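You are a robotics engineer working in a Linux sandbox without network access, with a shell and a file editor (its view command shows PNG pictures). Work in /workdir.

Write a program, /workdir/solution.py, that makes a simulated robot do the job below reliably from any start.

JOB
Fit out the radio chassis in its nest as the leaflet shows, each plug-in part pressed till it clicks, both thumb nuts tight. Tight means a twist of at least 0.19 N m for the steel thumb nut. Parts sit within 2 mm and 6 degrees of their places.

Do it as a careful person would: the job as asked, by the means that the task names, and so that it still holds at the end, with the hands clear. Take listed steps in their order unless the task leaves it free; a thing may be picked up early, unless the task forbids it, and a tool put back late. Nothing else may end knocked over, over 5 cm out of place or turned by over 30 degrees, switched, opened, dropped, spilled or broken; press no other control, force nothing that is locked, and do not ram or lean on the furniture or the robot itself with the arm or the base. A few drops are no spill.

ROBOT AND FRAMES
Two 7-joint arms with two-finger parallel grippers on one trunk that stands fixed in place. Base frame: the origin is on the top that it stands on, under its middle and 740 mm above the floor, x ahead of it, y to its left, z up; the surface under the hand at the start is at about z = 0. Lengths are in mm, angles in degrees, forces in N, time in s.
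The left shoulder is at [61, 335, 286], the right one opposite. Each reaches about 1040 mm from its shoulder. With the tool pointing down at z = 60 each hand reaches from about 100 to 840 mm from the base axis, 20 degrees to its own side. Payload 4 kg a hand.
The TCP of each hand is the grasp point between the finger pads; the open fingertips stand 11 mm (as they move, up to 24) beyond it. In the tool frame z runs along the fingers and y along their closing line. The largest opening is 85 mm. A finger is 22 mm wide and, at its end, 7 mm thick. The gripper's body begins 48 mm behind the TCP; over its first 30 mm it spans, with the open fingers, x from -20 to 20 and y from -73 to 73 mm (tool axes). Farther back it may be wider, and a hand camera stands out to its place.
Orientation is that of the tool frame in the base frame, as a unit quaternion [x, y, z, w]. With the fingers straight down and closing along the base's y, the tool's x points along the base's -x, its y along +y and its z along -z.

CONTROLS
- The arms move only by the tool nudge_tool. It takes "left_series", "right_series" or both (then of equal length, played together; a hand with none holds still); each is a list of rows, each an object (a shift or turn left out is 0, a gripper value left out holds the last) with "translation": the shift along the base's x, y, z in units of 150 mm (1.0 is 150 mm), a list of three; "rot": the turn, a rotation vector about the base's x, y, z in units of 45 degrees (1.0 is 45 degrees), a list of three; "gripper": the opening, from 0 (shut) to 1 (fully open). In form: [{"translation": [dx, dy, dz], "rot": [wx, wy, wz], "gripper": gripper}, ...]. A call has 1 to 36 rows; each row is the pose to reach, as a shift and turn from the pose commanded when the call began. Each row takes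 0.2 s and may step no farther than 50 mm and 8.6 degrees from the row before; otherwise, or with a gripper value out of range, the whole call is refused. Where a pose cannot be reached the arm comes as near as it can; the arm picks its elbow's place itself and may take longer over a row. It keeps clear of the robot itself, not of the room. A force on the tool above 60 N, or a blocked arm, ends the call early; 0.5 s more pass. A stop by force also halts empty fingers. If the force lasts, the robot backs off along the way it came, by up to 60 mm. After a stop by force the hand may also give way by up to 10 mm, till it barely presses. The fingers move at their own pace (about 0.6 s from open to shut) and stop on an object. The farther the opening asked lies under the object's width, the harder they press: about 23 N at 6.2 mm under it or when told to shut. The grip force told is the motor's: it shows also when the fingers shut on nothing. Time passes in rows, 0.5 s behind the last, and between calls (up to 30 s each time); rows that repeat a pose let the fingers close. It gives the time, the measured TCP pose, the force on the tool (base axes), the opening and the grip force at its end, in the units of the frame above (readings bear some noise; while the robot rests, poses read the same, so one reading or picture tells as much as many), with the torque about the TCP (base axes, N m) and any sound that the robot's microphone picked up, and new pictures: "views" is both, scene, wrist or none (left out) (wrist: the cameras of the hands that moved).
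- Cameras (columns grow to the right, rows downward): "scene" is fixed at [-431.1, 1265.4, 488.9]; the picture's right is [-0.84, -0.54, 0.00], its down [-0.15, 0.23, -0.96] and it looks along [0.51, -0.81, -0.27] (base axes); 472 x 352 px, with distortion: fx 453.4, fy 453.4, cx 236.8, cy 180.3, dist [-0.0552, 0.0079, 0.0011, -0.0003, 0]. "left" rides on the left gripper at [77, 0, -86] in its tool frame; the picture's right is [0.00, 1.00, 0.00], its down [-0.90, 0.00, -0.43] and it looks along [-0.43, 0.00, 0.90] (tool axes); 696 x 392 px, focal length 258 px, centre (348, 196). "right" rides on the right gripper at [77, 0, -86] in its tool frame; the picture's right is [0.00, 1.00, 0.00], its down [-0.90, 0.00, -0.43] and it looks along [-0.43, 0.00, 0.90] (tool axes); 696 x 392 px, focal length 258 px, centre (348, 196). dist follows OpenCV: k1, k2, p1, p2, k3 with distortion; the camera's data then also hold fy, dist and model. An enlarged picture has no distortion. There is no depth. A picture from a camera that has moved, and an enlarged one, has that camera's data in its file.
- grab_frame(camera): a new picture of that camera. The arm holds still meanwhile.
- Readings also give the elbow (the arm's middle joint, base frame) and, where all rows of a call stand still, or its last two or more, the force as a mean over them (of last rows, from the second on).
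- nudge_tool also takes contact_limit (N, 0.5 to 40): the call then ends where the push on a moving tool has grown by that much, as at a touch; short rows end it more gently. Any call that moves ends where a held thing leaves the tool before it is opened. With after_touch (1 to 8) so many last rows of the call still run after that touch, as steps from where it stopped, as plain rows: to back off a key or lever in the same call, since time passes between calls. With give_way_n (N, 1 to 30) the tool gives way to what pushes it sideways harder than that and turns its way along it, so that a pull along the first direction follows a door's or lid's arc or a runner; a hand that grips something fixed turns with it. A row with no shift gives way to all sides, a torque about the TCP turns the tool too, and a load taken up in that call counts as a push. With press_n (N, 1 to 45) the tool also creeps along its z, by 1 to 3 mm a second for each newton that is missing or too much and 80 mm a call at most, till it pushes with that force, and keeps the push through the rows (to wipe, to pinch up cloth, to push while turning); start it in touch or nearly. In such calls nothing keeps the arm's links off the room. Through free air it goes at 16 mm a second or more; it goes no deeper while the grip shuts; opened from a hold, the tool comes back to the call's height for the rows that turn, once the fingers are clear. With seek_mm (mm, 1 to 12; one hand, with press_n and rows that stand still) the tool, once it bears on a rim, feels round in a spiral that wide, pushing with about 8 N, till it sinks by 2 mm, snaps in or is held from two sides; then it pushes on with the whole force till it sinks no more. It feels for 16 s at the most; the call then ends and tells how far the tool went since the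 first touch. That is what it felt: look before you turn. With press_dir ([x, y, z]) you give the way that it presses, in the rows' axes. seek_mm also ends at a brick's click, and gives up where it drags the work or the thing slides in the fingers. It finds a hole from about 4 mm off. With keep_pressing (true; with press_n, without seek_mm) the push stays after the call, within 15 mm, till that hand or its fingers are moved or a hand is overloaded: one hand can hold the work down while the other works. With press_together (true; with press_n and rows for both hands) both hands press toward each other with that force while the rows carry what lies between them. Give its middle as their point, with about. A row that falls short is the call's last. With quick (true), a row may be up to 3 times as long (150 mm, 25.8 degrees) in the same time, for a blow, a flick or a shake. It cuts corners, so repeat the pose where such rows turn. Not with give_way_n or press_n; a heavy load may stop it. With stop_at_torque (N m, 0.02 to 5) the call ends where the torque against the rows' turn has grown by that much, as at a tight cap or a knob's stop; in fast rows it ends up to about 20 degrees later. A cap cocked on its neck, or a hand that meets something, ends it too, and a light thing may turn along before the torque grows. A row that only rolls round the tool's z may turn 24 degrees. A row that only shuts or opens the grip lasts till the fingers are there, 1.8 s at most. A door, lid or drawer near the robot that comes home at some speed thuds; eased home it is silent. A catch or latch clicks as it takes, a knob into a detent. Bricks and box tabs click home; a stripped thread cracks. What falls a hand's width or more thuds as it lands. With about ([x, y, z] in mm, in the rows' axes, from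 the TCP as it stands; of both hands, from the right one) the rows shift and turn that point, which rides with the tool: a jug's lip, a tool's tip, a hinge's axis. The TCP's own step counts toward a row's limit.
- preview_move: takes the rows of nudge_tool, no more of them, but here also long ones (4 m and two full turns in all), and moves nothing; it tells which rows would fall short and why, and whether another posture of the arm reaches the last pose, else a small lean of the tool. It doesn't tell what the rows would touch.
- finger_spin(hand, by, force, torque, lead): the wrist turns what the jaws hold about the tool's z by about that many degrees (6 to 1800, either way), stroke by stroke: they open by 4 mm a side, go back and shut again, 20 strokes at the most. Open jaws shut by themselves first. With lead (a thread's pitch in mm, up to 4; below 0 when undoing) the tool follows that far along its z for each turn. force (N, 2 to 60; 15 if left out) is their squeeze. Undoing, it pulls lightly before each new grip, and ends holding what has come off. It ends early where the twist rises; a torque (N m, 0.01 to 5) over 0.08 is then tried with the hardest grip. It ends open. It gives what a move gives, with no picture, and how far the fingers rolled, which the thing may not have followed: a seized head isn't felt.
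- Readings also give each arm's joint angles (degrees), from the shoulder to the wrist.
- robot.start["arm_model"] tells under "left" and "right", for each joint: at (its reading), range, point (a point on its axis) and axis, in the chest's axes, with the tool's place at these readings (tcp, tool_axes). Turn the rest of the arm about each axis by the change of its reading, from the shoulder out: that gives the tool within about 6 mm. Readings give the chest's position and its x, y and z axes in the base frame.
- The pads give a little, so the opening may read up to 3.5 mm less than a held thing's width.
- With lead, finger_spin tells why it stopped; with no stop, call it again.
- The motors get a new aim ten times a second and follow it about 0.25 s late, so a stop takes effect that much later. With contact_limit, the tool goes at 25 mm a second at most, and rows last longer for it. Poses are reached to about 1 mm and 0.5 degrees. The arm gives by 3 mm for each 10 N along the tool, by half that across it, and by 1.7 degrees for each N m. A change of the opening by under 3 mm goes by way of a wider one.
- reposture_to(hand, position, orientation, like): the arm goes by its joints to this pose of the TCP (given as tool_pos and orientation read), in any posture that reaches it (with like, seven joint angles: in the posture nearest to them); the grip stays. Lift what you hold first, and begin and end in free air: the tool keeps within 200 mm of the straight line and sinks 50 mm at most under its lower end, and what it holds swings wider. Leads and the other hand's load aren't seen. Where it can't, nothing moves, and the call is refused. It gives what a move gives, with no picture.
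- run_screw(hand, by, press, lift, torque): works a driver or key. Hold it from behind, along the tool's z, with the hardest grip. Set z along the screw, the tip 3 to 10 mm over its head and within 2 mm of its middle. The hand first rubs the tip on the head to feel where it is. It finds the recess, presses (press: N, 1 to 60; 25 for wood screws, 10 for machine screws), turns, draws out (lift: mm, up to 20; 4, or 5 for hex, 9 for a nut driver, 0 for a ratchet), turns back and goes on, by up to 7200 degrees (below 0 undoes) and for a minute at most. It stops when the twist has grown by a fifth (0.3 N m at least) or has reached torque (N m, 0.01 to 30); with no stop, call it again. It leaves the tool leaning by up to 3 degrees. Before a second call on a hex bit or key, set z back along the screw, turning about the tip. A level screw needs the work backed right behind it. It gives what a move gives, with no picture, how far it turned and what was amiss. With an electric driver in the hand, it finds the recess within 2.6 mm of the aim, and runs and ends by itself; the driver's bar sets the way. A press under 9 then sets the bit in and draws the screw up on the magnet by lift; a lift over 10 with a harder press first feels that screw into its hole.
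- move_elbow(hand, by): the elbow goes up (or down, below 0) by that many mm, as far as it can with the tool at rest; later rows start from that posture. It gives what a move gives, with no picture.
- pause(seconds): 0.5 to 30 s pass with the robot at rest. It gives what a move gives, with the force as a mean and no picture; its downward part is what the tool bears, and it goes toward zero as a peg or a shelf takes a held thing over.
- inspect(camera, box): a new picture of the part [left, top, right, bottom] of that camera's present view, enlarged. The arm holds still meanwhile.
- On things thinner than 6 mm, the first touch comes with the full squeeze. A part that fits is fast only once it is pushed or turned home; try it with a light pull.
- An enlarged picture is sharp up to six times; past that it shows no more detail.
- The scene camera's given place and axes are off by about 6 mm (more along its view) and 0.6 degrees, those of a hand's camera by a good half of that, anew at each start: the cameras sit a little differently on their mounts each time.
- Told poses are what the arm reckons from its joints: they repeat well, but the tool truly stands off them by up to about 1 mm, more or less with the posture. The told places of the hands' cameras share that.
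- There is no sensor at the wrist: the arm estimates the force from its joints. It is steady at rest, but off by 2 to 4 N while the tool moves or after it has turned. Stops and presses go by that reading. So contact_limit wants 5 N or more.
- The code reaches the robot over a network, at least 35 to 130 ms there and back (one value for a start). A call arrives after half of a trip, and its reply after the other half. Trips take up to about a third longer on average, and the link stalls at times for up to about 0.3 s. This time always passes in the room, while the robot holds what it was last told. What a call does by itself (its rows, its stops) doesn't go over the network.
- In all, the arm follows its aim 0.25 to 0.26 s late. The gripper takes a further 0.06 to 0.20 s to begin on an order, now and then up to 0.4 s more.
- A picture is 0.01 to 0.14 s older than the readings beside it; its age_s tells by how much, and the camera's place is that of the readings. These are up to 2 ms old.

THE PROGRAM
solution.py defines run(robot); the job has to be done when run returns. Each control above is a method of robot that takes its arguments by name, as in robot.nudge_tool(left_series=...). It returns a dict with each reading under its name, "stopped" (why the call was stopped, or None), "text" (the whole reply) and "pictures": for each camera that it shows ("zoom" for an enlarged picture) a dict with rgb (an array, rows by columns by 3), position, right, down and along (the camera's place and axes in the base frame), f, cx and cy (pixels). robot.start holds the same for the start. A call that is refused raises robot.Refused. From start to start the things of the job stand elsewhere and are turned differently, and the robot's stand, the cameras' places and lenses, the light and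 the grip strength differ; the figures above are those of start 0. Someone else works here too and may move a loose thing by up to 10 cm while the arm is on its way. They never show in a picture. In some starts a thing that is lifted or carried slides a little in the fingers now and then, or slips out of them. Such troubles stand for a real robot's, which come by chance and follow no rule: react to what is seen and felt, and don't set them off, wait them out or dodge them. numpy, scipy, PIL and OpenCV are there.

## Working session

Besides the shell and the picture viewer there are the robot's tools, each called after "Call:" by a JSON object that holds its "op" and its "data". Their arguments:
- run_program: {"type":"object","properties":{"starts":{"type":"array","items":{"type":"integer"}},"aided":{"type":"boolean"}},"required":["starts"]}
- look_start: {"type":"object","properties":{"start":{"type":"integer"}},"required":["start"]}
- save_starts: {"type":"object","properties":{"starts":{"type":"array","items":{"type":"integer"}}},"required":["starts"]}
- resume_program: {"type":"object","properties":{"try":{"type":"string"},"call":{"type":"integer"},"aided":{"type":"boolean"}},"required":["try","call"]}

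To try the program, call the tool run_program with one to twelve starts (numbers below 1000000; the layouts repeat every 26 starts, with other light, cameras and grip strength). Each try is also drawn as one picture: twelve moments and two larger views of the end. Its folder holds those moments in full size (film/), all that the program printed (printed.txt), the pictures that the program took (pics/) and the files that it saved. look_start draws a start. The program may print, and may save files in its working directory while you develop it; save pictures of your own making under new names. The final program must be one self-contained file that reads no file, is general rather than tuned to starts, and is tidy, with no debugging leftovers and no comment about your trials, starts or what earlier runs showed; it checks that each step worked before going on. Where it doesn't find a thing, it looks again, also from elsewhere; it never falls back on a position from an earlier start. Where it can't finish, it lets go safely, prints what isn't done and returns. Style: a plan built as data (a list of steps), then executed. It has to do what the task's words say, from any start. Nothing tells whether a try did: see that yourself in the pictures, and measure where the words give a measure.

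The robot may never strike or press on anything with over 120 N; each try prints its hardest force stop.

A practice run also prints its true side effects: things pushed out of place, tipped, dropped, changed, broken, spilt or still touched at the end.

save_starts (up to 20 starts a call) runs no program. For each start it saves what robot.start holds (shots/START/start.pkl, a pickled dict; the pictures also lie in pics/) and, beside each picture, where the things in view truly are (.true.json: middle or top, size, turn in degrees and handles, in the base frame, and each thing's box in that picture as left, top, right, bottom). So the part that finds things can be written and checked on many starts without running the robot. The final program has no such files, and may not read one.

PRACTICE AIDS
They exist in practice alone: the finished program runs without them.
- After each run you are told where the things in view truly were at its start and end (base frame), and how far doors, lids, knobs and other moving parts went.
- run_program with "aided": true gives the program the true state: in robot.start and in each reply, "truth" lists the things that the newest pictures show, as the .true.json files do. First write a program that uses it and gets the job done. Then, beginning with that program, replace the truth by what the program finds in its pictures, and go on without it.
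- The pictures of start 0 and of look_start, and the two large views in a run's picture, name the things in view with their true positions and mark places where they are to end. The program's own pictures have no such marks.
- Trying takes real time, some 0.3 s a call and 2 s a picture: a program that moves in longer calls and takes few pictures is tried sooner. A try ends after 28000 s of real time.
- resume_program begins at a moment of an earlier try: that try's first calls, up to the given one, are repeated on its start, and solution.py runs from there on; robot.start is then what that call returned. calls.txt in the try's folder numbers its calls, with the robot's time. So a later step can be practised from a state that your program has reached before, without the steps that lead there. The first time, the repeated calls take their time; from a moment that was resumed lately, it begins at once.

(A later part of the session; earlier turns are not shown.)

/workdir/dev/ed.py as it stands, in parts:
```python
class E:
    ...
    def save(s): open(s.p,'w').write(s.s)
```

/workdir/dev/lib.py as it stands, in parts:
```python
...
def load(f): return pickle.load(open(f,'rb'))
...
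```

Call:
{"op": "run_program", "data": {"starts": [252,253,254,255,256,257,258,259,260,261,262,263]}}

```text
start 252: the program ran to its end; ended at 1238 s after 460 calls; force stops 0; side effects: none; picture: runs/050_start252/film.png
truly, at the start (base frame, mm): green main board middle [340.0, 382.0, 24.0], turned 138.0 degrees; white spacer middle [297.0, 653.0, 16.0], turned -20.0 degrees; hold-down bridge middle [450.0, 90.0, 8.0], turned -103.0 degrees; brown power connector middle [472.0, 225.0, 12.0], turned 57.0 degrees; grey speaker connector middle [71.0, 450.0, 12.0], turned 120.0 degrees; yellow phone connector middle [160.0, 604.0, 12.0], turned -128.0 degrees; silver tuner middle [103.0, -247.0, 15.0], turned 51.0 degrees; blue wireless module middle [514.0, -103.0, 15.0], turned 176.0 degrees; black heat sink middle [109.0, 52.0, 13.0], turned 91.0 degrees; gold shield can middle [267.0, 2.0, 8.0], turned -173.0 degrees; orange relay middle [207.0, -51.0, 11.0], turned -12.0 degrees; orange relay middle [48.0, -149.0, 11.0], turned -87.0 degrees; red blade fuse middle [314.0, -167.0, 10.0], turned 110.0 degrees; green blade fuse middle [478.0, -149.0, 10.0], turned 44.0 degrees; steel thumb nut middle [257.0, -161.0, 9.0], turned -56.0 degrees; steel thumb nut middle [364.0, -54.0, 9.0], turned -3.0 degrees
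truly, at the end (base frame, mm): green main board middle [292.0, 160.0, 32.0], turned -90.0 degrees; white spacer middle [292.0, 87.0, 37.0], turned 21.0 degrees; white spacer middle [292.0, 232.0, 37.0], turned -169.0 degrees; hold-down bridge middle [292.0, 160.0, 61.0], turned -90.0 degrees; brown power connector middle [342.0, 206.0, 34.0], turned 89.0 degrees; grey speaker connector middle [342.0, 158.0, 34.0], turned -91.0 degrees; yellow phone connector middle [342.0, 114.0, 34.0], turned 89.0 degrees; silver tuner middle [292.0, 194.0, 37.0], turned -91.0 degrees; blue wireless module middle [292.0, 123.0, 37.0], turned -90.0 degrees; black heat sink middle [245.0, 217.0, 35.0], turned 90.0 degrees; gold shield can middle [245.0, 175.0, 30.0], turned -90.0 degrees; orange relay middle [245.0, 145.0, 33.0], turned 0.0 degrees; orange relay middle [245.0, 120.0, 33.0], turned -1.0 degrees; red blade fuse middle [236.0, 94.0, 31.0], turned 90.0 degrees; green blade fuse middle [262.0, 93.0, 31.0], turned 90.0 degrees; steel thumb nut middle [292.0, 88.0, 66.0], turned -58.0 degrees
All parts are fitted and both thumb nuts are tight.

start 253: the program ran to its end; ended at 1348 s after 496 calls; force stops 0; side effects: none; picture: runs/050_start253/film.png
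truly, at the start (base frame, mm): green main board middle [248.0, 408.0, 24.0], turned -47.0 degrees; white spacer middle [455.0, 227.0, 16.0], turned 102.0 degrees; white spacer middle [508.0, 469.0, 16.0], turned -169.0 degrees; hold-down bridge middle [209.0, -27.0, 8.0], turned 10.0 degrees; brown power connector middle [426.0, 429.0, 12.0], turned 31.0 degrees; grey speaker connector middle [281.0, 565.0, 12.0], turned 80.0 degrees; yellow phone connector middle [337.0, 579.0, 12.0], turned 67.0 degrees; silver tuner middle [427.0, 86.0, 15.0], turned -130.0 degrees; blue wireless module middle [263.0, -188.0, 15.0], turned 147.0 degrees; gold shield can middle [418.0, 183.0, 8.0], turned 2.0 degrees; orange relay middle [178.0, 150.0, 11.0], turned -40.0 degrees; orange relay middle [411.0, -276.0, 11.0], turned -168.0 degrees; steel thumb nut middle [417.0, -124.0, 9.0], turned 136.0 degrees; steel thumb nut middle [363.0, -65.0, 9.0], turned 9.0 degrees; leaflet middle [583.0, 114.0, 133.0], turned -90.0 degrees
truly, at the end (base frame, mm): green main board middle [293.0, 160.0, 32.0], turned -90.0 degrees; white spacer middle [292.0, 232.0, 37.0], turned 71.0 degrees; white spacer middle [292.0, 88.0, 37.0], turned 131.0 degrees; hold-down bridge middle [292.0, 160.0, 61.0], turned 90.0 degrees; brown power connector middle [343.0, 206.0, 34.0], turned -90.0 degrees; grey speaker connector middle [343.0, 158.0, 34.0], turned -90.0 degrees; yellow phone connector middle [343.0, 114.0, 34.0], turned -90.0 degrees; silver tuner middle [293.0, 194.0, 37.0], turned -90.0 degrees; blue wireless module middle [293.0, 123.0, 37.0], turned 90.0 degrees; black heat sink middle [246.0, 217.0, 35.0], turned -90.0 degrees; gold shield can middle [246.0, 175.0, 30.0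], turned 90.0 degrees; orange relay middle [246.0, 145.0, 33.0], turned 0.0 degrees; orange relay middle [246.0, 121.0, 33.0], turned -90.0 degrees; red blade fuse middle [237.0, 94.0, 31.0], turned -89.0 degrees; green blade fuse middle [263.0, 93.0, 31.0], turned -90.0 degrees; steel thumb nut middle [292.0, 88.0, 66.0], turned 159.0 degrees
Trouble: the grey speaker connector was not between the fingers.
Trouble: there is no free way for the arm.
All parts are fitted and both thumb nuts are tight.

start 254: the program ran to its end; ended at 1213 s after 472 calls; force stops 0; side effects: none; picture: runs/050_start254/film.png
truly, at the start (base frame, mm): green main board middle [316.0, 384.0, 24.0], turned -62.0 degrees; white spacer middle [456.0, 333.0, 16.0], turned 80.0 degrees; white spacer middle [455.0, 513.0, 16.0], turned 90.0 degrees; hold-down bridge middle [81.0, 151.0, 8.0], turned -34.0 degrees; brown power connector middle [432.0, 147.0, 12.0], turned -95.0 degrees; grey speaker connector middle [404.0, 239.0, 12.0], turned 51.0 degrees; yellow phone connector middle [455.0, 378.0, 12.0], turned -63.0 degrees; silver tuner middle [150.0, -40.0, 15.0], turned -10.0 degrees; blue wireless module middle [438.0, -251.0, 15.0], turned -161.0 degrees; black heat sink middle [333.0, -215.0, 13.0], turned -180.0 degrees; gold shield can middle [261.0, -106.0, 8.0], turned -147.0 degrees; orange relay middle [149.0, -99.0, 11.0], turned -177.0 degrees; red blade fuse middle [222.0, -210.0, 10.0], turned 65.0 degrees; green blade fuse middle [235.0, 16.0, 10.0], turned -140.0 degrees; steel thumb nut middle [384.0, -4.0, 9.0], turned -7.0 degrees; steel thumb nut middle [363.0, -113.0, 9.0], turned 111.0 degrees
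truly, at the end (base frame, mm): green main board middle [292.0, 160.0, 32.0], turned -90.0 degrees; white spacer middle [292.0, 232.0, 37.0], turned 51.0 degrees; white spacer middle [292.0, 88.0, 37.0], turned -28.0 degrees; hold-down bridge middle [292.0, 160.0, 61.0], turned -90.0 degrees; brown power connector middle [342.0, 206.0, 34.0], turned -90.0 degrees; grey speaker connector middle [342.0, 158.0, 34.0], turned 90.0 degrees; yellow phone connector middle [342.0, 114.0, 34.0], turned -90.0 degrees; silver tuner middle [292.0, 194.0, 37.0], turned 90.0 degrees; blue wireless module middle [292.0, 124.0, 37.0], turned -91.0 degrees; black heat sink middle [245.0, 217.0, 35.0], turned 90.0 degrees; gold shield can middle [245.0, 175.0, 30.0], turned -91.0 degrees; orange relay middle [245.0, 121.0, 33.0], turned 180.0 degrees; orange relay middle [245.0, 145.0, 33.0], turned 180.0 degrees; red blade fuse middle [236.0, 94.0, 31.0], turned 90.0 degrees; green blade fuse middle [261.0, 94.0, 31.0], turned -90.0 degrees; steel thumb nut middle [292.0, 232.0, 66.0], turned 79.0 degrees
All parts are fitted and both thumb nuts are tight.

start 255: the program ran to its end; ended at 1379 s after 515 calls; force stops 0; side effects: none; picture: runs/050_start255/film.png
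truly, at the start (base frame, mm): green main board middle [360.0, 376.0, 12.0], turned -178.0 degrees; white spacer middle [339.0, 184.0, 16.0], turned -2.0 degrees; white spacer middle [278.0, 478.0, 16.0], turned 113.0 degrees; hold-down bridge middle [312.0, -154.0, 8.0], turned 100.0 degrees; brown power connector middle [331.0, 82.0, 12.0], turned 37.0 degrees; grey speaker connector middle [329.0, 543.0, 12.0], turned 98.0 degrees; yellow phone connector middle [291.0, 197.0, 12.0], turned -179.0 degrees; silver tuner middle [198.0, -118.0, 15.0], turned 7.0 degrees; blue wireless module middle [119.0, -204.0, 15.0], turned 15.0 degrees; black heat sink middle [71.0, -72.0, 13.0], turned -123.0 degrees; gold shield can middle [400.0, -194.0, 8.0], turned -120.0 degrees; orange relay middle [258.0, -130.0, 11.0], turned 162.0 degrees; orange relay middle [222.0, -235.0, 11.0], turned -62.0 degrees; green blade fuse middle [191.0, -172.0, 10.0], turned -18.0 degrees; steel thumb nut middle [267.0, -461.0, 9.0], turned -135.0 degrees; steel thumb nut middle [56.0, -156.0, 9.0], turned 37.0 degrees
truly, at the end (base frame, mm): green main board middle [192.0, 61.0, 32.0], turned -90.0 degrees; white spacer middle [191.0, 132.0, 37.0], turned 26.0 degrees; white spacer middle [191.0, -12.0, 37.0], turned 54.0 degrees; hold-down bridge middle [191.0, 61.0, 61.0], turned 90.0 degrees; brown power connector middle [242.0, 106.0, 34.0], turned 90.0 degrees; grey speaker connector middle [242.0, 58.0, 34.0], turned 90.0 degrees; yellow phone connector middle [242.0, 14.0, 34.0], turned 90.0 degrees; silver tuner middle [192.0, 95.0, 37.0], turned 89.0 degrees; blue wireless module middle [192.0, 24.0, 37.0], turned 89.0 degrees; black heat sink middle [145.0, 117.0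, 35.0], turned -90.0 degrees; gold shield can middle [145.0, 75.0, 30.0], turned 91.0 degrees; orange relay middle [145.0, 45.0, 33.0], turned 180.0 degrees; orange relay middle [145.0, 21.0, 33.0], turned -90.0 degrees; red blade fuse middle [136.0, -6.0, 31.0], turned 89.0 degrees; green blade fuse middle [162.0, -6.0, 31.0], turned -90.0 degrees; steel thumb nut middle [192.0, -12.0, 66.0], turned -106.0 degrees
All parts are fitted and both thumb nuts are tight.

start 256: the program ran to its end; ended at 1379 s after 475 calls; force stops 0; side effects: none; picture: runs/050_start256/film.png
truly, at the start (base frame, mm): green main board middle [245.0, 353.0, 24.0], turned 3.0 degrees; white spacer middle [226.0, 518.0, 16.0], turned -27.0 degrees; white spacer middle [418.0, 444.0, 16.0], turned -111.0 degrees; hold-down bridge middle [150.0, -80.0, 8.0], turned 153.0 degrees; brown power connector middle [369.0, 414.0, 12.0], turned -140.0 degrees; grey speaker connector middle [365.0, 262.0, 12.0], turned -55.0 degrees; yellow phone connector middle [284.0, 493.0, 12.0], turned -64.0 degrees; silver tuner middle [39.0, -124.0, 15.0], turned -88.0 degrees; blue wireless module middle [260.0, -51.0, 15.0], turned 87.0 degrees; black heat sink middle [395.0, 37.0, 13.0], turned 108.0 degrees; gold shield can middle [380.0, -148.0, 8.0], turned -35.0 degrees; orange relay middle [122.0, -155.0, 11.0], turned 111.0 degrees; orange relay middle [340.0, -363.0, 11.0], turned -136.0 degrees; green blade fuse middle [109.0, -258.0, 10.0], turned -10.0 degrees; steel thumb nut middle [354.0, -312.0, 9.0], turned 56.0 degrees; steel thumb nut middle [271.0, -234.0, 9.0], turned 179.0 degrees
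truly, at the end (base frame, mm): green main board middle [242.0, 111.0, 32.0], turned -90.0 degrees; white spacer middle [242.0, 38.0, 37.0], turned -147.0 degrees; white spacer middle [242.0, 183.0, 37.0], turned -112.0 degrees; hold-down bridge middle [242.0, 109.0, 61.0], turned -90.0 degrees; brown power connector middle [292.0, 157.0, 34.0], turned -90.0 degrees; grey speaker connector middle [292.0, 109.0, 34.0], turned -90.0 degrees; yellow phone connector middle [292.0, 65.0, 34.0], turned -89.0 degrees; silver tuner middle [242.0, 145.0, 37.0], turned -90.0 degrees; blue wireless module middle [242.0, 74.0, 37.0], turned 90.0 degrees; black heat sink middle [195.0, 167.0, 35.0], turned 89.0 degrees; gold shield can middle [195.0, 125.0, 30.0], turned 89.0 degrees; orange relay middle [195.0, 71.0, 33.0], turned 90.0 degrees; orange relay middle [195.0, 95.0, 33.0], turned -90.0 degrees; steel thumb nut middle [242.0, 182.0, 66.0], turned 58.0 degrees; steel thumb nut middle [242.0, 38.0, 66.0], turned 116.0 degrees; leaflet middle [544.0, 50.0, 133.0], turned -91.0 degrees
All parts are fitted and both thumb nuts are tight.

start 257: the program ran to its end; ended at 1380 s after 514 calls; force stops 0; side effects: none; picture: runs/050_start257/film.png
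truly, at the start (base frame, mm): green main board middle [242.0, 332.0, 24.0], turned -90.0 degrees; white spacer middle [436.0, 546.0, 16.0], turned -125.0 degrees; white spacer middle [208.0, 546.0, 16.0], turned 156.0 degrees; hold-down bridge middle [238.0, -39.0, 8.0], turned -11.0 degrees; brown power connector middle [104.0, 525.0, 12.0], turned -91.0 degrees; grey speaker connector middle [37.0, 439.0, 12.0], turned -91.0 degrees; yellow phone connector middle [379.0, 418.0, 12.0], turned 146.0 degrees; silver tuner middle [163.0, -164.0, 15.0], turned -10.0 degrees; blue wireless module middle [408.0, -209.0, 15.0], turned -59.0 degrees; black heat sink middle [158.0, -106.0, 13.0], turned 43.0 degrees; orange relay middle [387.0, -113.0, 11.0], turned 172.0 degrees; red blade fuse middle [362.0, -207.0, 10.0], turned -99.0 degrees; steel thumb nut middle [371.0, 82.0, 9.0], turned -91.0 degrees; steel thumb nut middle [383.0, 209.0, 9.0], turned -170.0 degrees; leaflet middle [555.0, 151.0, 133.0], turned -96.0 degrees
truly, at the end (base frame, mm): green main board middle [242.0, 110.0, 32.0], turned -90.0 degrees; white spacer middle [242.0, 182.0, 37.0], turned -157.0 degrees; white spacer middle [242.0, 38.0, 37.0], turned 16.0 degrees; hold-down bridge middle [243.0, 109.0, 61.0], turned 90.0 degrees; brown power connector middle [292.0, 156.0, 34.0], turned 90.0 degrees; grey speaker connector middle [292.0, 108.0, 34.0], turned -90.0 degrees; yellow phone connector middle [292.0, 64.0, 34.0], turned 90.0 degrees; silver tuner middle [242.0, 144.0, 37.0], turned 90.0 degrees; blue wireless module middle [242.0, 74.0, 37.0], turned 90.0 degrees; black heat sink middle [195.0, 167.0, 35.0], turned 90.0 degrees; gold shield can middle [195.0, 125.0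, 30.0], turned 90.0 degrees; orange relay middle [195.0, 95.0, 33.0], turned 180.0 degrees; orange relay middle [195.0, 71.0, 33.0], turned -91.0 degrees; red blade fuse middle [186.0, 44.0, 31.0], turned -90.0 degrees; green blade fuse middle [212.0, 44.0, 31.0], turned -90.0 degrees; steel thumb nut middle [242.0, 182.0, 66.0], turned -92.0 degrees
Trouble: the grey speaker connector was not between the fingers.
All parts are fitted and both thumb nuts are tight.

start 258: the program ran to its end; ended at 1228 s after 453 calls; force stops 0; side effects: none; picture: runs/050_start258/film.png
truly, at the start (base frame, mm): green main board middle [268.0, 338.0, 24.0], turned 0.0 degrees; white spacer middle [292.0, 646.0, 16.0], turned 39.0 degrees; white spacer middle [393.0, 355.0, 16.0], turned 5.0 degrees; hold-down bridge middle [457.0, 184.0, 8.0], turned 91.0 degrees; brown power connector middle [411.0, 494.0, 12.0], turned -136.0 degrees; grey speaker connector middle [175.0, 471.0, 12.0], turned -120.0 degrees; yellow phone connector middle [371.0, 556.0, 12.0], turned 86.0 degrees; silver tuner middle [443.0, -59.0, 15.0], turned 26.0 degrees; black heat sink middle [275.0, -329.0, 13.0], turned 63.0 degrees; gold shield can middle [382.0, -20.0, 8.0], turned 76.0 degrees; orange relay middle [426.0, -158.0, 11.0], turned 96.0 degrees; orange relay middle [422.0, -290.0, 11.0], turned -169.0 degrees; red blade fuse middle [267.0, -164.0, 10.0], turned -91.0 degrees; green blade fuse middle [351.0, -269.0, 10.0], turned 59.0 degrees; steel thumb nut middle [514.0, -87.0, 9.0], turned -98.0 degrees; steel thumb nut middle [294.0, -20.0, 9.0], turned 165.0 degrees
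truly, at the end (base frame, mm): green main board middle [292.0, 160.0, 32.0], turned -90.0 degrees; white spacer middle [292.0, 88.0, 37.0], turned -81.0 degrees; white spacer middle [292.0, 232.0, 37.0], turned -23.0 degrees; hold-down bridge middle [293.0, 160.0, 61.0], turned 90.0 degrees; brown power connector middle [342.0, 206.0, 34.0], turned 89.0 degrees; grey speaker connector middle [342.0, 158.0, 34.0], turned 89.0 degrees; yellow phone connector middle [342.0, 114.0, 34.0], turned 89.0 degrees; silver tuner middle [292.0, 194.0, 37.0], turned 89.0 degrees; blue wireless module middle [292.0, 124.0, 37.0], turned 89.0 degrees; black heat sink middle [245.0, 217.0, 35.0], turned -91.0 degrees; gold shield can middle [245.0, 175.0, 30.0], turned 90.0 degrees; orange relay middle [245.0, 145.0, 33.0], turned 89.0 degrees; orange relay middle [245.0, 121.0, 33.0], turned 179.0 degrees; red blade fuse middle [236.0, 94.0, 31.0], turned -91.0 degrees; green blade fuse middle [262.0, 94.0, 31.0], turned 90.0 degrees; steel thumb nut middle [292.0, 232.0, 66.0], turned -101.0 degrees
Trouble: the orange relay was not between the fingers.
All parts are fitted and both thumb nuts are tight.

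start 259: the program ran to its end; ended at 1520 s after 582 calls; force stops 0; side effects: none; picture: runs/050_start259/film.png
truly, at the start (base frame, mm): green main board middle [264.0, 184.0, 22.0], turned 93.0 degrees; white spacer middle [128.0, 289.0, 16.0], turned 119.0 degrees; white spacer middle [153.0, 337.0, 16.0], turned -113.0 degrees; hold-down bridge middle [254.0, -188.0, 8.0], turned 18.0 degrees; brown power connector middle [275.0, 317.0, 12.0], turned 19.0 degrees; grey speaker connector middle [355.0, 359.0, 12.0], turned -34.0 degrees; yellow phone connector middle [193.0, 341.0, 12.0], turned 159.0 degrees; silver tuner middle [167.0, -377.0, 15.0], turned -112.0 degrees; black heat sink middle [408.0, -458.0, 13.0], turned -104.0 degrees; gold shield can middle [333.0, -337.0, 8.0], turned 156.0 degrees; orange relay middle [342.0, 8.0, 11.0], turned -16.0 degrees; orange relay middle [13.0, -500.0, 11.0], turned 135.0 degrees; green blade fuse middle [338.0, -284.0, 10.0], turned -92.0 degrees; steel thumb nut middle [223.0, -520.0, 9.0], turned -87.0 degrees; steel thumb nut middle [359.0, -417.0, 9.0], turned 1.0 degrees; leaflet middle [498.0, -21.0, 133.0], turned -98.0 degrees
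truly, at the end (base frame, mm): green main board middle [192.0, -39.0, 32.0], turned -90.0 degrees; white spacer middle [192.0, -112.0, 37.0], turned 179.0 degrees; white spacer middle [192.0, 32.0, 37.0], turned -24.0 degrees; hold-down bridge middle [193.0, -41.0, 61.0], turned 90.0 degrees; brown power connector middle [242.0, 6.0, 34.0], turned 90.0 degrees; grey speaker connector middle [242.0, -42.0, 34.0], turned -90.0 degrees; yellow phone connector middle [242.0, -86.0, 34.0], turned -90.0 degrees; blue wireless module middle [192.0, -76.0, 37.0], turned -90.0 degrees; gold shield can middle [145.0, -25.0, 30.0], turned -90.0 degrees; orange relay middle [145.0, -55.0, 33.0], turned 0.0 degrees; orange relay middle [145.0, -79.0, 33.0], turned -180.0 degrees; red blade fuse middle [136.0, -106.0, 31.0], turned 90.0 degrees; green blade fuse middle [162.0, -106.0, 31.0], turned 89.0 degrees; steel thumb nut middle [192.0, -112.0, 66.0], turned 93.0 degrees; steel thumb nut middle [192.0, 32.0, 66.0], turned 118.0 degrees; leaflet middle [498.0, -21.0, 133.0], turned -98.0 degrees
Trouble: the robot refused a move: it found no way there; nothing moved.
All parts are fitted and both thumb nuts are tight.

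start 260: the program ran to its end; ended at 1499 s after 533 calls; force stops 0; side effects: none; picture: runs/050_start260/film.png
truly, at the start (base frame, mm): green main board middle [275.0, 349.0, 24.0], turned -14.0 degrees; white spacer middle [429.0, 195.0, 16.0], turned 52.0 degrees; white spacer middle [427.0, 317.0, 16.0], turned -9.0 degrees; hold-down bridge middle [365.0, -30.0, 8.0], turned 12.0 degrees; brown power connector middle [482.0, 457.0, 12.0], turned 123.0 degrees; grey speaker connector middle [577.0, 477.0, 12.0], turned 27.0 degrees; yellow phone connector middle [325.0, 542.0, 12.0], turned -85.0 degrees; silver tuner middle [163.0, 17.0, 15.0], turned 127.0 degrees; blue wireless module middle [280.0, 36.0, 15.0], turned -54.0 degrees; black heat sink middle [84.0, 65.0, 13.0], turned 137.0 degrees; gold shield can middle [144.0, -346.0, 8.0], turned 122.0 degrees; orange relay middle [175.0, -109.0, 11.0], turned 96.0 degrees; orange relay middle [499.0, -301.0, 11.0], turned -111.0 degrees; red blade fuse middle [481.0, -195.0, 10.0], turned 114.0 degrees; steel thumb nut middle [442.0, 89.0, 9.0], turned -176.0 degrees; steel thumb nut middle [485.0, -72.0, 9.0], turned -1.0 degrees
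truly, at the end (base frame, mm): green main board middle [293.0, 160.0, 32.0], turned -90.0 degrees; white spacer middle [292.0, 232.0, 37.0], turned 52.0 degrees; white spacer middle [292.0, 88.0, 37.0], turned -69.0 degrees; hold-down bridge middle [293.0, 160.0, 61.0], turned 90.0 degrees; brown power connector middle [343.0, 206.0, 34.0], turned 89.0 degrees; grey speaker connector middle [343.0, 158.0, 34.0], turned -90.0 degrees; yellow phone connector middle [343.0, 114.0, 34.0], turned -91.0 degrees; silver tuner middle [293.0, 194.0, 37.0], turned 90.0 degrees; blue wireless module middle [293.0, 124.0, 37.0], turned -90.0 degrees; black heat sink middle [246.0, 217.0, 35.0], turned 90.0 degrees; gold shield can middle [246.0, 175.0, 30.0], turned 90.0 degrees; orange relay middle [246.0, 121.0, 33.0], turned 90.0 degrees; orange relay middle [246.0, 145.0, 33.0], turned -1.0 degrees; red blade fuse middle [236.0, 94.0, 31.0], turned 90.0 degrees; green blade fuse middle [262.0, 94.0, 31.0], turned 89.0 degrees; steel thumb nut middle [292.0, 232.0, 66.0], turned -174.0 degrees
Trouble: the red blade fuse slipped out of the fingers.
All parts are fitted and both thumb nuts are tight.

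start 261: the program ran to its end; ended at 1831 s after 661 calls; force stops 0; side effects: none; picture: runs/050_start261/film.png
truly, at the start (base frame, mm): green main board middle [292.0, 382.0, 24.0], turned -90.0 degrees; white spacer middle [398.0, 206.0, 16.0], turned -45.0 degrees; white spacer middle [142.0, 314.0, 16.0], turned 118.0 degrees; hold-down bridge middle [355.0, -6.0, 8.0], turned 57.0 degrees; brown power connector middle [438.0, 514.0, 12.0], turned 165.0 degrees; grey speaker connector middle [155.0, 674.0, 12.0], turned 178.0 degrees; yellow phone connector middle [316.0, 543.0, 12.0], turned -50.0 degrees; silver tuner middle [400.0, -349.0, 15.0], turned 82.0 degrees; blue wireless module middle [547.0, -40.0, 15.0], turned 112.0 degrees; black heat sink middle [526.0, -181.0, 13.0], turned 53.0 degrees; gold shield can middle [456.0, -59.0, 8.0], turned -85.0 degrees; orange relay middle [253.0, -148.0, 11.0], turned 19.0 degrees; orange relay middle [385.0, -256.0, 11.0], turned -78.0 degrees; red blade fuse middle [184.0, 11.0, 10.0], turned 52.0 degrees; green blade fuse middle [247.0, -86.0, 10.0], turned 30.0 degrees; steel thumb nut middle [393.0, -170.0, 9.0], turned -5.0 degrees
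truly, at the end (base frame, mm): green main board middle [292.0, 160.0, 32.0], turned -90.0 degrees; white spacer middle [292.0, 232.0, 37.0], turned -46.0 degrees; white spacer middle [292.0, 88.0, 37.0], turned 118.0 degrees; hold-down bridge middle [292.0, 160.0, 61.0], turned 90.0 degrees; brown power connector middle [342.0, 206.0, 34.0], turned 90.0 degrees; grey speaker connector middle [342.0, 158.0, 34.0], turned 90.0 degrees; yellow phone connector middle [342.0, 114.0, 34.0], turned -90.0 degrees; silver tuner middle [292.0, 194.0, 37.0], turned 90.0 degrees; blue wireless module middle [292.0, 124.0, 37.0], turned 90.0 degrees; black heat sink middle [245.0, 217.0, 35.0], turned -90.0 degrees; gold shield can middle [245.0, 175.0, 30.0], turned -90.0 degrees; orange relay middle [245.0, 121.0, 33.0], turned 0.0 degrees; orange relay middle [245.0, 145.0, 33.0], turned 0.0 degrees; red blade fuse middle [236.0, 94.0, 31.0], turned 90.0 degrees; green blade fuse middle [262.0, 94.0, 31.0], turned -90.0 degrees; steel thumb nut middle [292.0, 88.0, 66.0], turned 131.0 degrees
Trouble: the grey speaker connector slipped out of the fingers.
Trouble: the grey speaker connector slipped out of the fingers.
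Trouble: the green blade fuse slipped out of the fingers.
All parts are fitted and both thumb nuts are tight.

start 262: the program ran to its end; ended at 1467 s after 493 calls; force stops 0; side effects: none; picture: runs/050_start262/film.png
truly, at the start (base frame, mm): green main board middle [292.0, 382.0, 24.0], turned -90.0 degrees; white spacer middle [366.0, 507.0, 16.0], turned -83.0 degrees; white spacer middle [248.0, 523.0, 16.0], turned 107.0 degrees; hold-down bridge middle [389.0, -57.0, 8.0], turned -3.0 degrees; brown power connector middle [184.0, 479.0, 12.0], turned 9.0 degrees; grey speaker connector middle [145.0, 567.0, 12.0], turned 116.0 degrees; yellow phone connector middle [400.0, 470.0, 12.0], turned 179.0 degrees; silver tuner middle [161.0, 117.0, 15.0], turned -145.0 degrees; blue wireless module middle [318.0, -152.0, 15.0], turned -135.0 degrees; black heat sink middle [518.0, -115.0, 13.0], turned -134.0 degrees; orange relay middle [391.0, -261.0, 11.0], turned -89.0 degrees; orange relay middle [216.0, -100.0, 11.0], turned -1.0 degrees; red blade fuse middle [442.0, 57.0, 10.0], turned 165.0 degrees; green blade fuse middle [471.0, -331.0, 10.0], turned -62.0 degrees; steel thumb nut middle [430.0, 150.0, 9.0], turned -73.0 degrees; steel thumb nut middle [120.0, -26.0, 9.0], turned 76.0 degrees
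truly, at the end (base frame, mm): green main board middle [292.0, 160.0, 32.0], turned -90.0 degrees; white spacer middle [292.0, 232.0, 37.0], turned -143.0 degrees; white spacer middle [292.0, 87.0, 37.0], turned 75.0 degrees; hold-down bridge middle [293.0, 159.0, 61.0], turned 90.0 degrees; brown power connector middle [342.0, 205.0, 34.0], turned -90.0 degrees; grey speaker connector middle [342.0, 157.0, 34.0], turned 90.0 degrees; yellow phone connector middle [342.0, 113.0, 34.0], turned 90.0 degrees; silver tuner middle [292.0, 194.0, 37.0], turned -90.0 degrees; blue wireless module middle [292.0, 123.0, 37.0], turned -90.0 degrees; black heat sink middle [245.0, 216.0, 35.0], turned -90.0 degrees; gold shield can middle [245.0, 174.0, 30.0], turned 90.0 degrees; orange relay middle [245.0, 144.0, 33.0], turned -90.0 degrees; orange relay middle [245.0, 120.0, 33.0], turned 0.0 degrees; red blade fuse middle [235.0, 93.0, 31.0], turned 90.0 degrees; green blade fuse middle [261.0, 93.0, 31.0], turned -90.0 degrees; steel thumb nut middle [292.0, 232.0, 66.0], turned -102.0 degrees
Trouble: the black heat sink was not between the fingers.
All parts are fitted and both thumb nuts are tight.

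start 263: the program ran to its end; ended at 1176 s after 443 calls; force stops 0; side effects: none; picture: runs/050_start263/film.png
truly, at the start (base frame, mm): green main board middle [292.0, 354.0, 24.0], turned 170.0 degrees; white spacer middle [140.0, 264.0, 16.0], turned 170.0 degrees; white spacer middle [481.0, 476.0, 16.0], turned 169.0 degrees; hold-down bridge middle [289.0, -384.0, 8.0], turned -168.0 degrees; brown power connector middle [99.0, 443.0, 12.0], turned -93.0 degrees; grey speaker connector middle [243.0, 570.0, 12.0], turned 74.0 degrees; yellow phone connector middle [157.0, 341.0, 12.0], turned -3.0 degrees; silver tuner middle [411.0, -6.0, 15.0], turned 92.0 degrees; blue wireless module middle [325.0, -201.0, 15.0], turned -123.0 degrees; black heat sink middle [371.0, -136.0, 13.0], turned -140.0 degrees; gold shield can middle [372.0, 91.0, 8.0], turned 33.0 degrees; orange relay middle [263.0, -92.0, 11.0], turned -174.0 degrees; orange relay middle [66.0, -32.0, 11.0], turned 85.0 degrees; steel thumb nut middle [296.0, -135.0, 9.0], turned 127.0 degrees; leaflet middle [558.0, 179.0, 133.0], turned -86.0 degrees
truly, at the end (base frame, mm): green main board middle [242.0, 110.0, 32.0], turned -90.0 degrees; white spacer middle [242.0, 38.0, 37.0], turned 171.0 degrees; white spacer middle [242.0, 182.0, 37.0], turned 77.0 degrees; hold-down bridge middle [242.0, 109.0, 61.0], turned -90.0 degrees; brown power connector middle [292.0, 157.0, 34.0], turned 90.0 degrees; grey speaker connector middle [292.0, 109.0, 34.0], turned -89.0 degrees; yellow phone connector middle [292.0, 65.0, 34.0], turned -90.0 degrees; silver tuner middle [242.0, 144.0, 37.0], turned 90.0 degrees; blue wireless module middle [242.0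, 73.0, 37.0], turned -89.0 degrees; black heat sink middle [195.0, 166.0, 35.0], turned -90.0 degrees; gold shield can middle [195.0, 124.0, 30.0], turned 91.0 degrees; orange relay middle [195.0, 94.0, 33.0], turned -180.0 degrees; orange relay middle [195.0, 70.0, 33.0], turned 0.0 degrees; red blade fuse middle [186.0, 43.0, 31.0], turned -89.0 degrees; green blade fuse middle [212.0, 43.0, 31.0], turned 90.0 degrees; steel thumb nut middle [242.0, 38.0, 66.0], turned 62.0 degrees
All parts are fitted and both thumb nuts are tight.
```

```bash
cd /workdir && cmp solution.py /tmp/final_v5.py && cmp solution.py runs/050_start263/solution.py && ls runs/050_start256/film | tail -4 && python3 - <<'E'
import glob
from PIL import Image, ImageDraw
M=Image.new('RGB',(1680,1400))
for i,s in enumerate(range(252,264)):
    fs=sorted(glob.glob(f'runs/050_start{s}/pics/*_zoom.png'))
    import json, numpy as np
    # last picture over each stud
    last=fs[-1]; p=np.array(json.load(open(last.replace('.png','.json')))['position'])
    def target(f):
        j=json.load(open(f.replace('.png','.json'))); d=np.array(j['along'])+np.array(j['right'])*(348-j['cx'])/j['f']+np.array(j['down'])*(196-j['cy'])/j['f']
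        e=np.array(j['position']); return (e+d*(66-e[2])/d[2])[:2]
    t=target(last); other=next(f for f in fs[::-1] if abs(np.linalg.norm(target(f)-t)-144)<8)
    for k,f in enumerate((other,last)):
        im=Image.open(f).convert('RGB'); im.thumbnail((415,230)); ImageDraw.Draw(im).text((3,3),f'{s} nut {k+1}',fill=(255,0,0)); M.paste(im,((i%2*2+k)*420,i//2*233))
M.save('pics/m.png')
N=Image.new('RGB',(1280,800))
for i,s in enumerate((256,259)): N.paste(Image.open(f'runs/050_start{s}/film.png').crop((0,600,1280,1000)),(0,400*i))
N.save('pics/n.png')
E
```

```text
08_857s.png
09_1045s.png
10_1236s.png
11_1379s.png
```

View /workdir/pics/m.png

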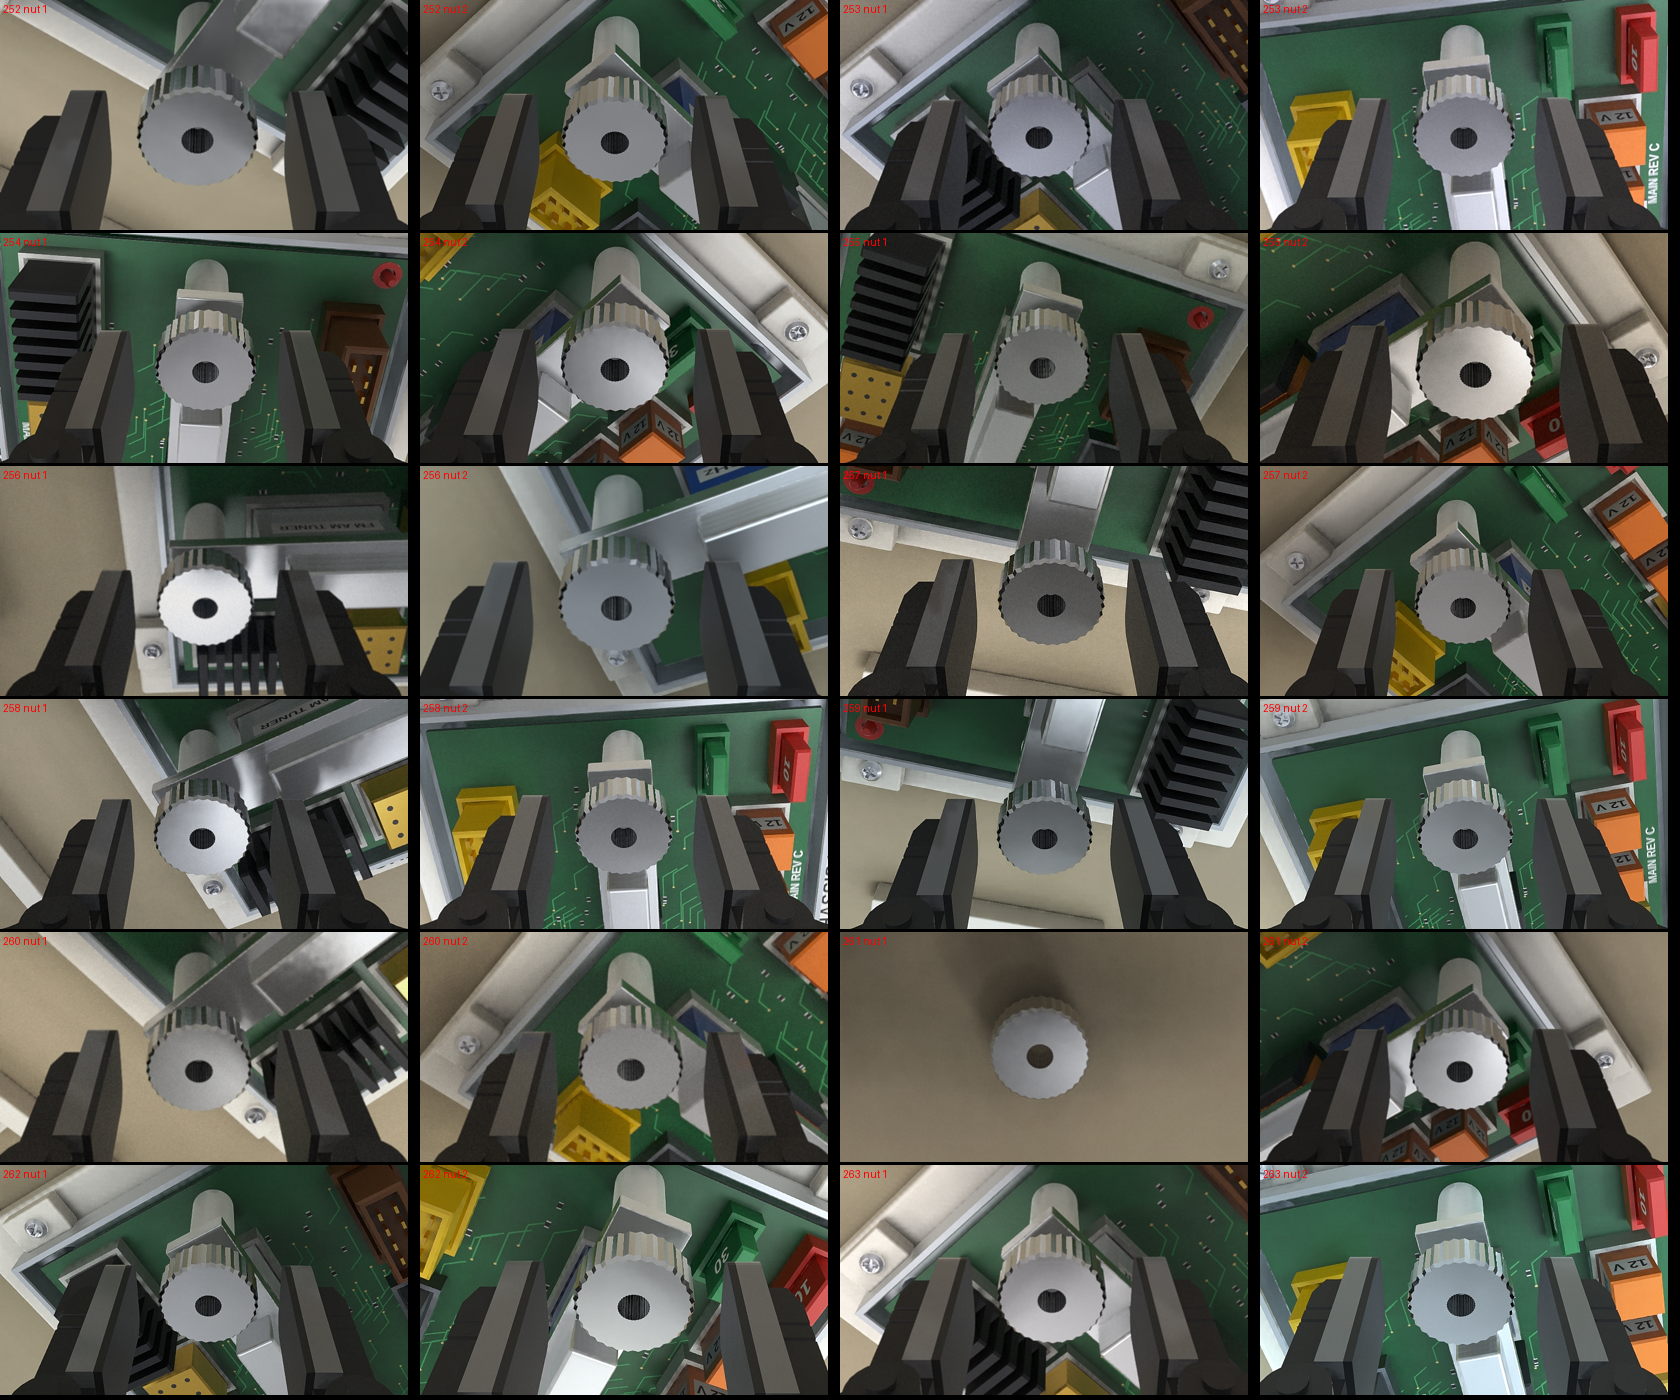

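View /workdir/pics/n.png

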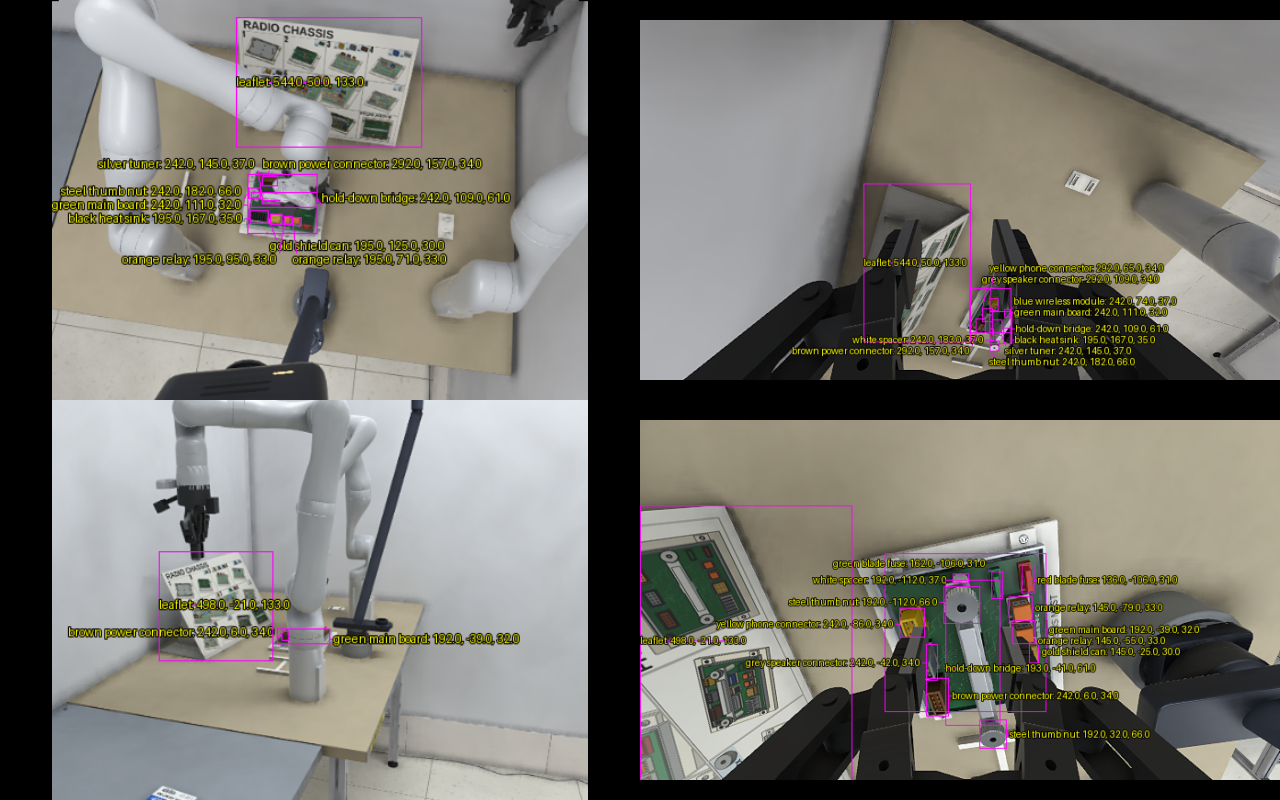

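```bash
cd /workdir && python3 - <<'E'
import glob, json, numpy as np
from PIL import Image, ImageDraw
def target(f,z):
    j=json.load(open(f.replace('.png','.json'))); d=np.array(j['along'])+np.array(j['right'])*(348-j['cx'])/j['f']+np.array(j['down'])*(196-j['cy'])/j['f']
    e=np.array(j['position']); return (e+d*(z-e[2])/d[2])[:2]
want=[(261,'nut 1',(292,232),66),(256,'green fuse',(212,44),31),(256,'red fuse',(186,44),31),(259,'tuner',(192,-6),37),(259,'sink',(145,17),35)]
M=Image.new('RGB',(1560,600))
for i,(s,n,p,z) in enumerate(want):
    fs=sorted(glob.glob(f'runs/050_start{s}/pics/*_zoom.png'))
    f=next(f for f in fs[::-1] if np.linalg.norm(target(f,z)-p)<9)
    im=Image.open(f).convert('RGB'); im.thumbnail((515,295)); ImageDraw.Draw(im).text((3,3),f'{s} {n} {f[-12:]}',fill=(255,0,0)); M.paste(im,(i%3*520,i//3*300))
M.save('pics/m.png')
E
python3 /tmp/names.py 2>&1 | head -5; grep -n -i "start [0-9]\|trial\|earlier run\|# dev\|open(\|pickle" solution.py; head -22 solution.py
```

```text
unused local fit shape
unused local fit reach
unused local misses guess
unused local edge_field across
unused local edge_field down
"""Fit out the radio chassis: board, plug-in parts, spacers, bridge and thumb nuts.

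Lengths are in mm, angles in degrees, forces in N. A pose is a 4 x 4 matrix in the base frame.
"""
import contextlib
import copy
import heapq
import itertools
import re
from dataclasses import dataclass, replace

import cv2
import numpy as np
from scipy.ndimage import gaussian_filter, maximum_filter
from scipy.spatial.distance import cdist
from scipy.spatial.transform import Rotation


class Trouble(Exception):
    """An action did not give what it should have; it may be tried again."""
```

View /workdir/pics/m.png

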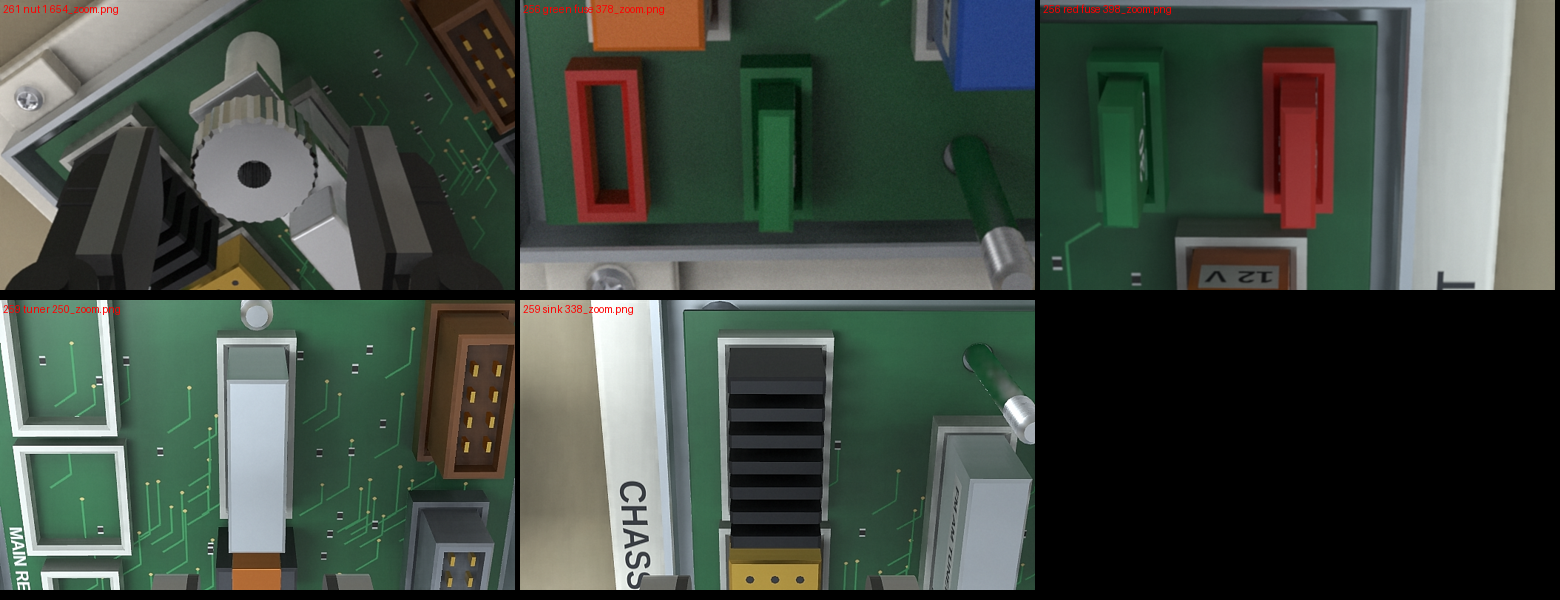

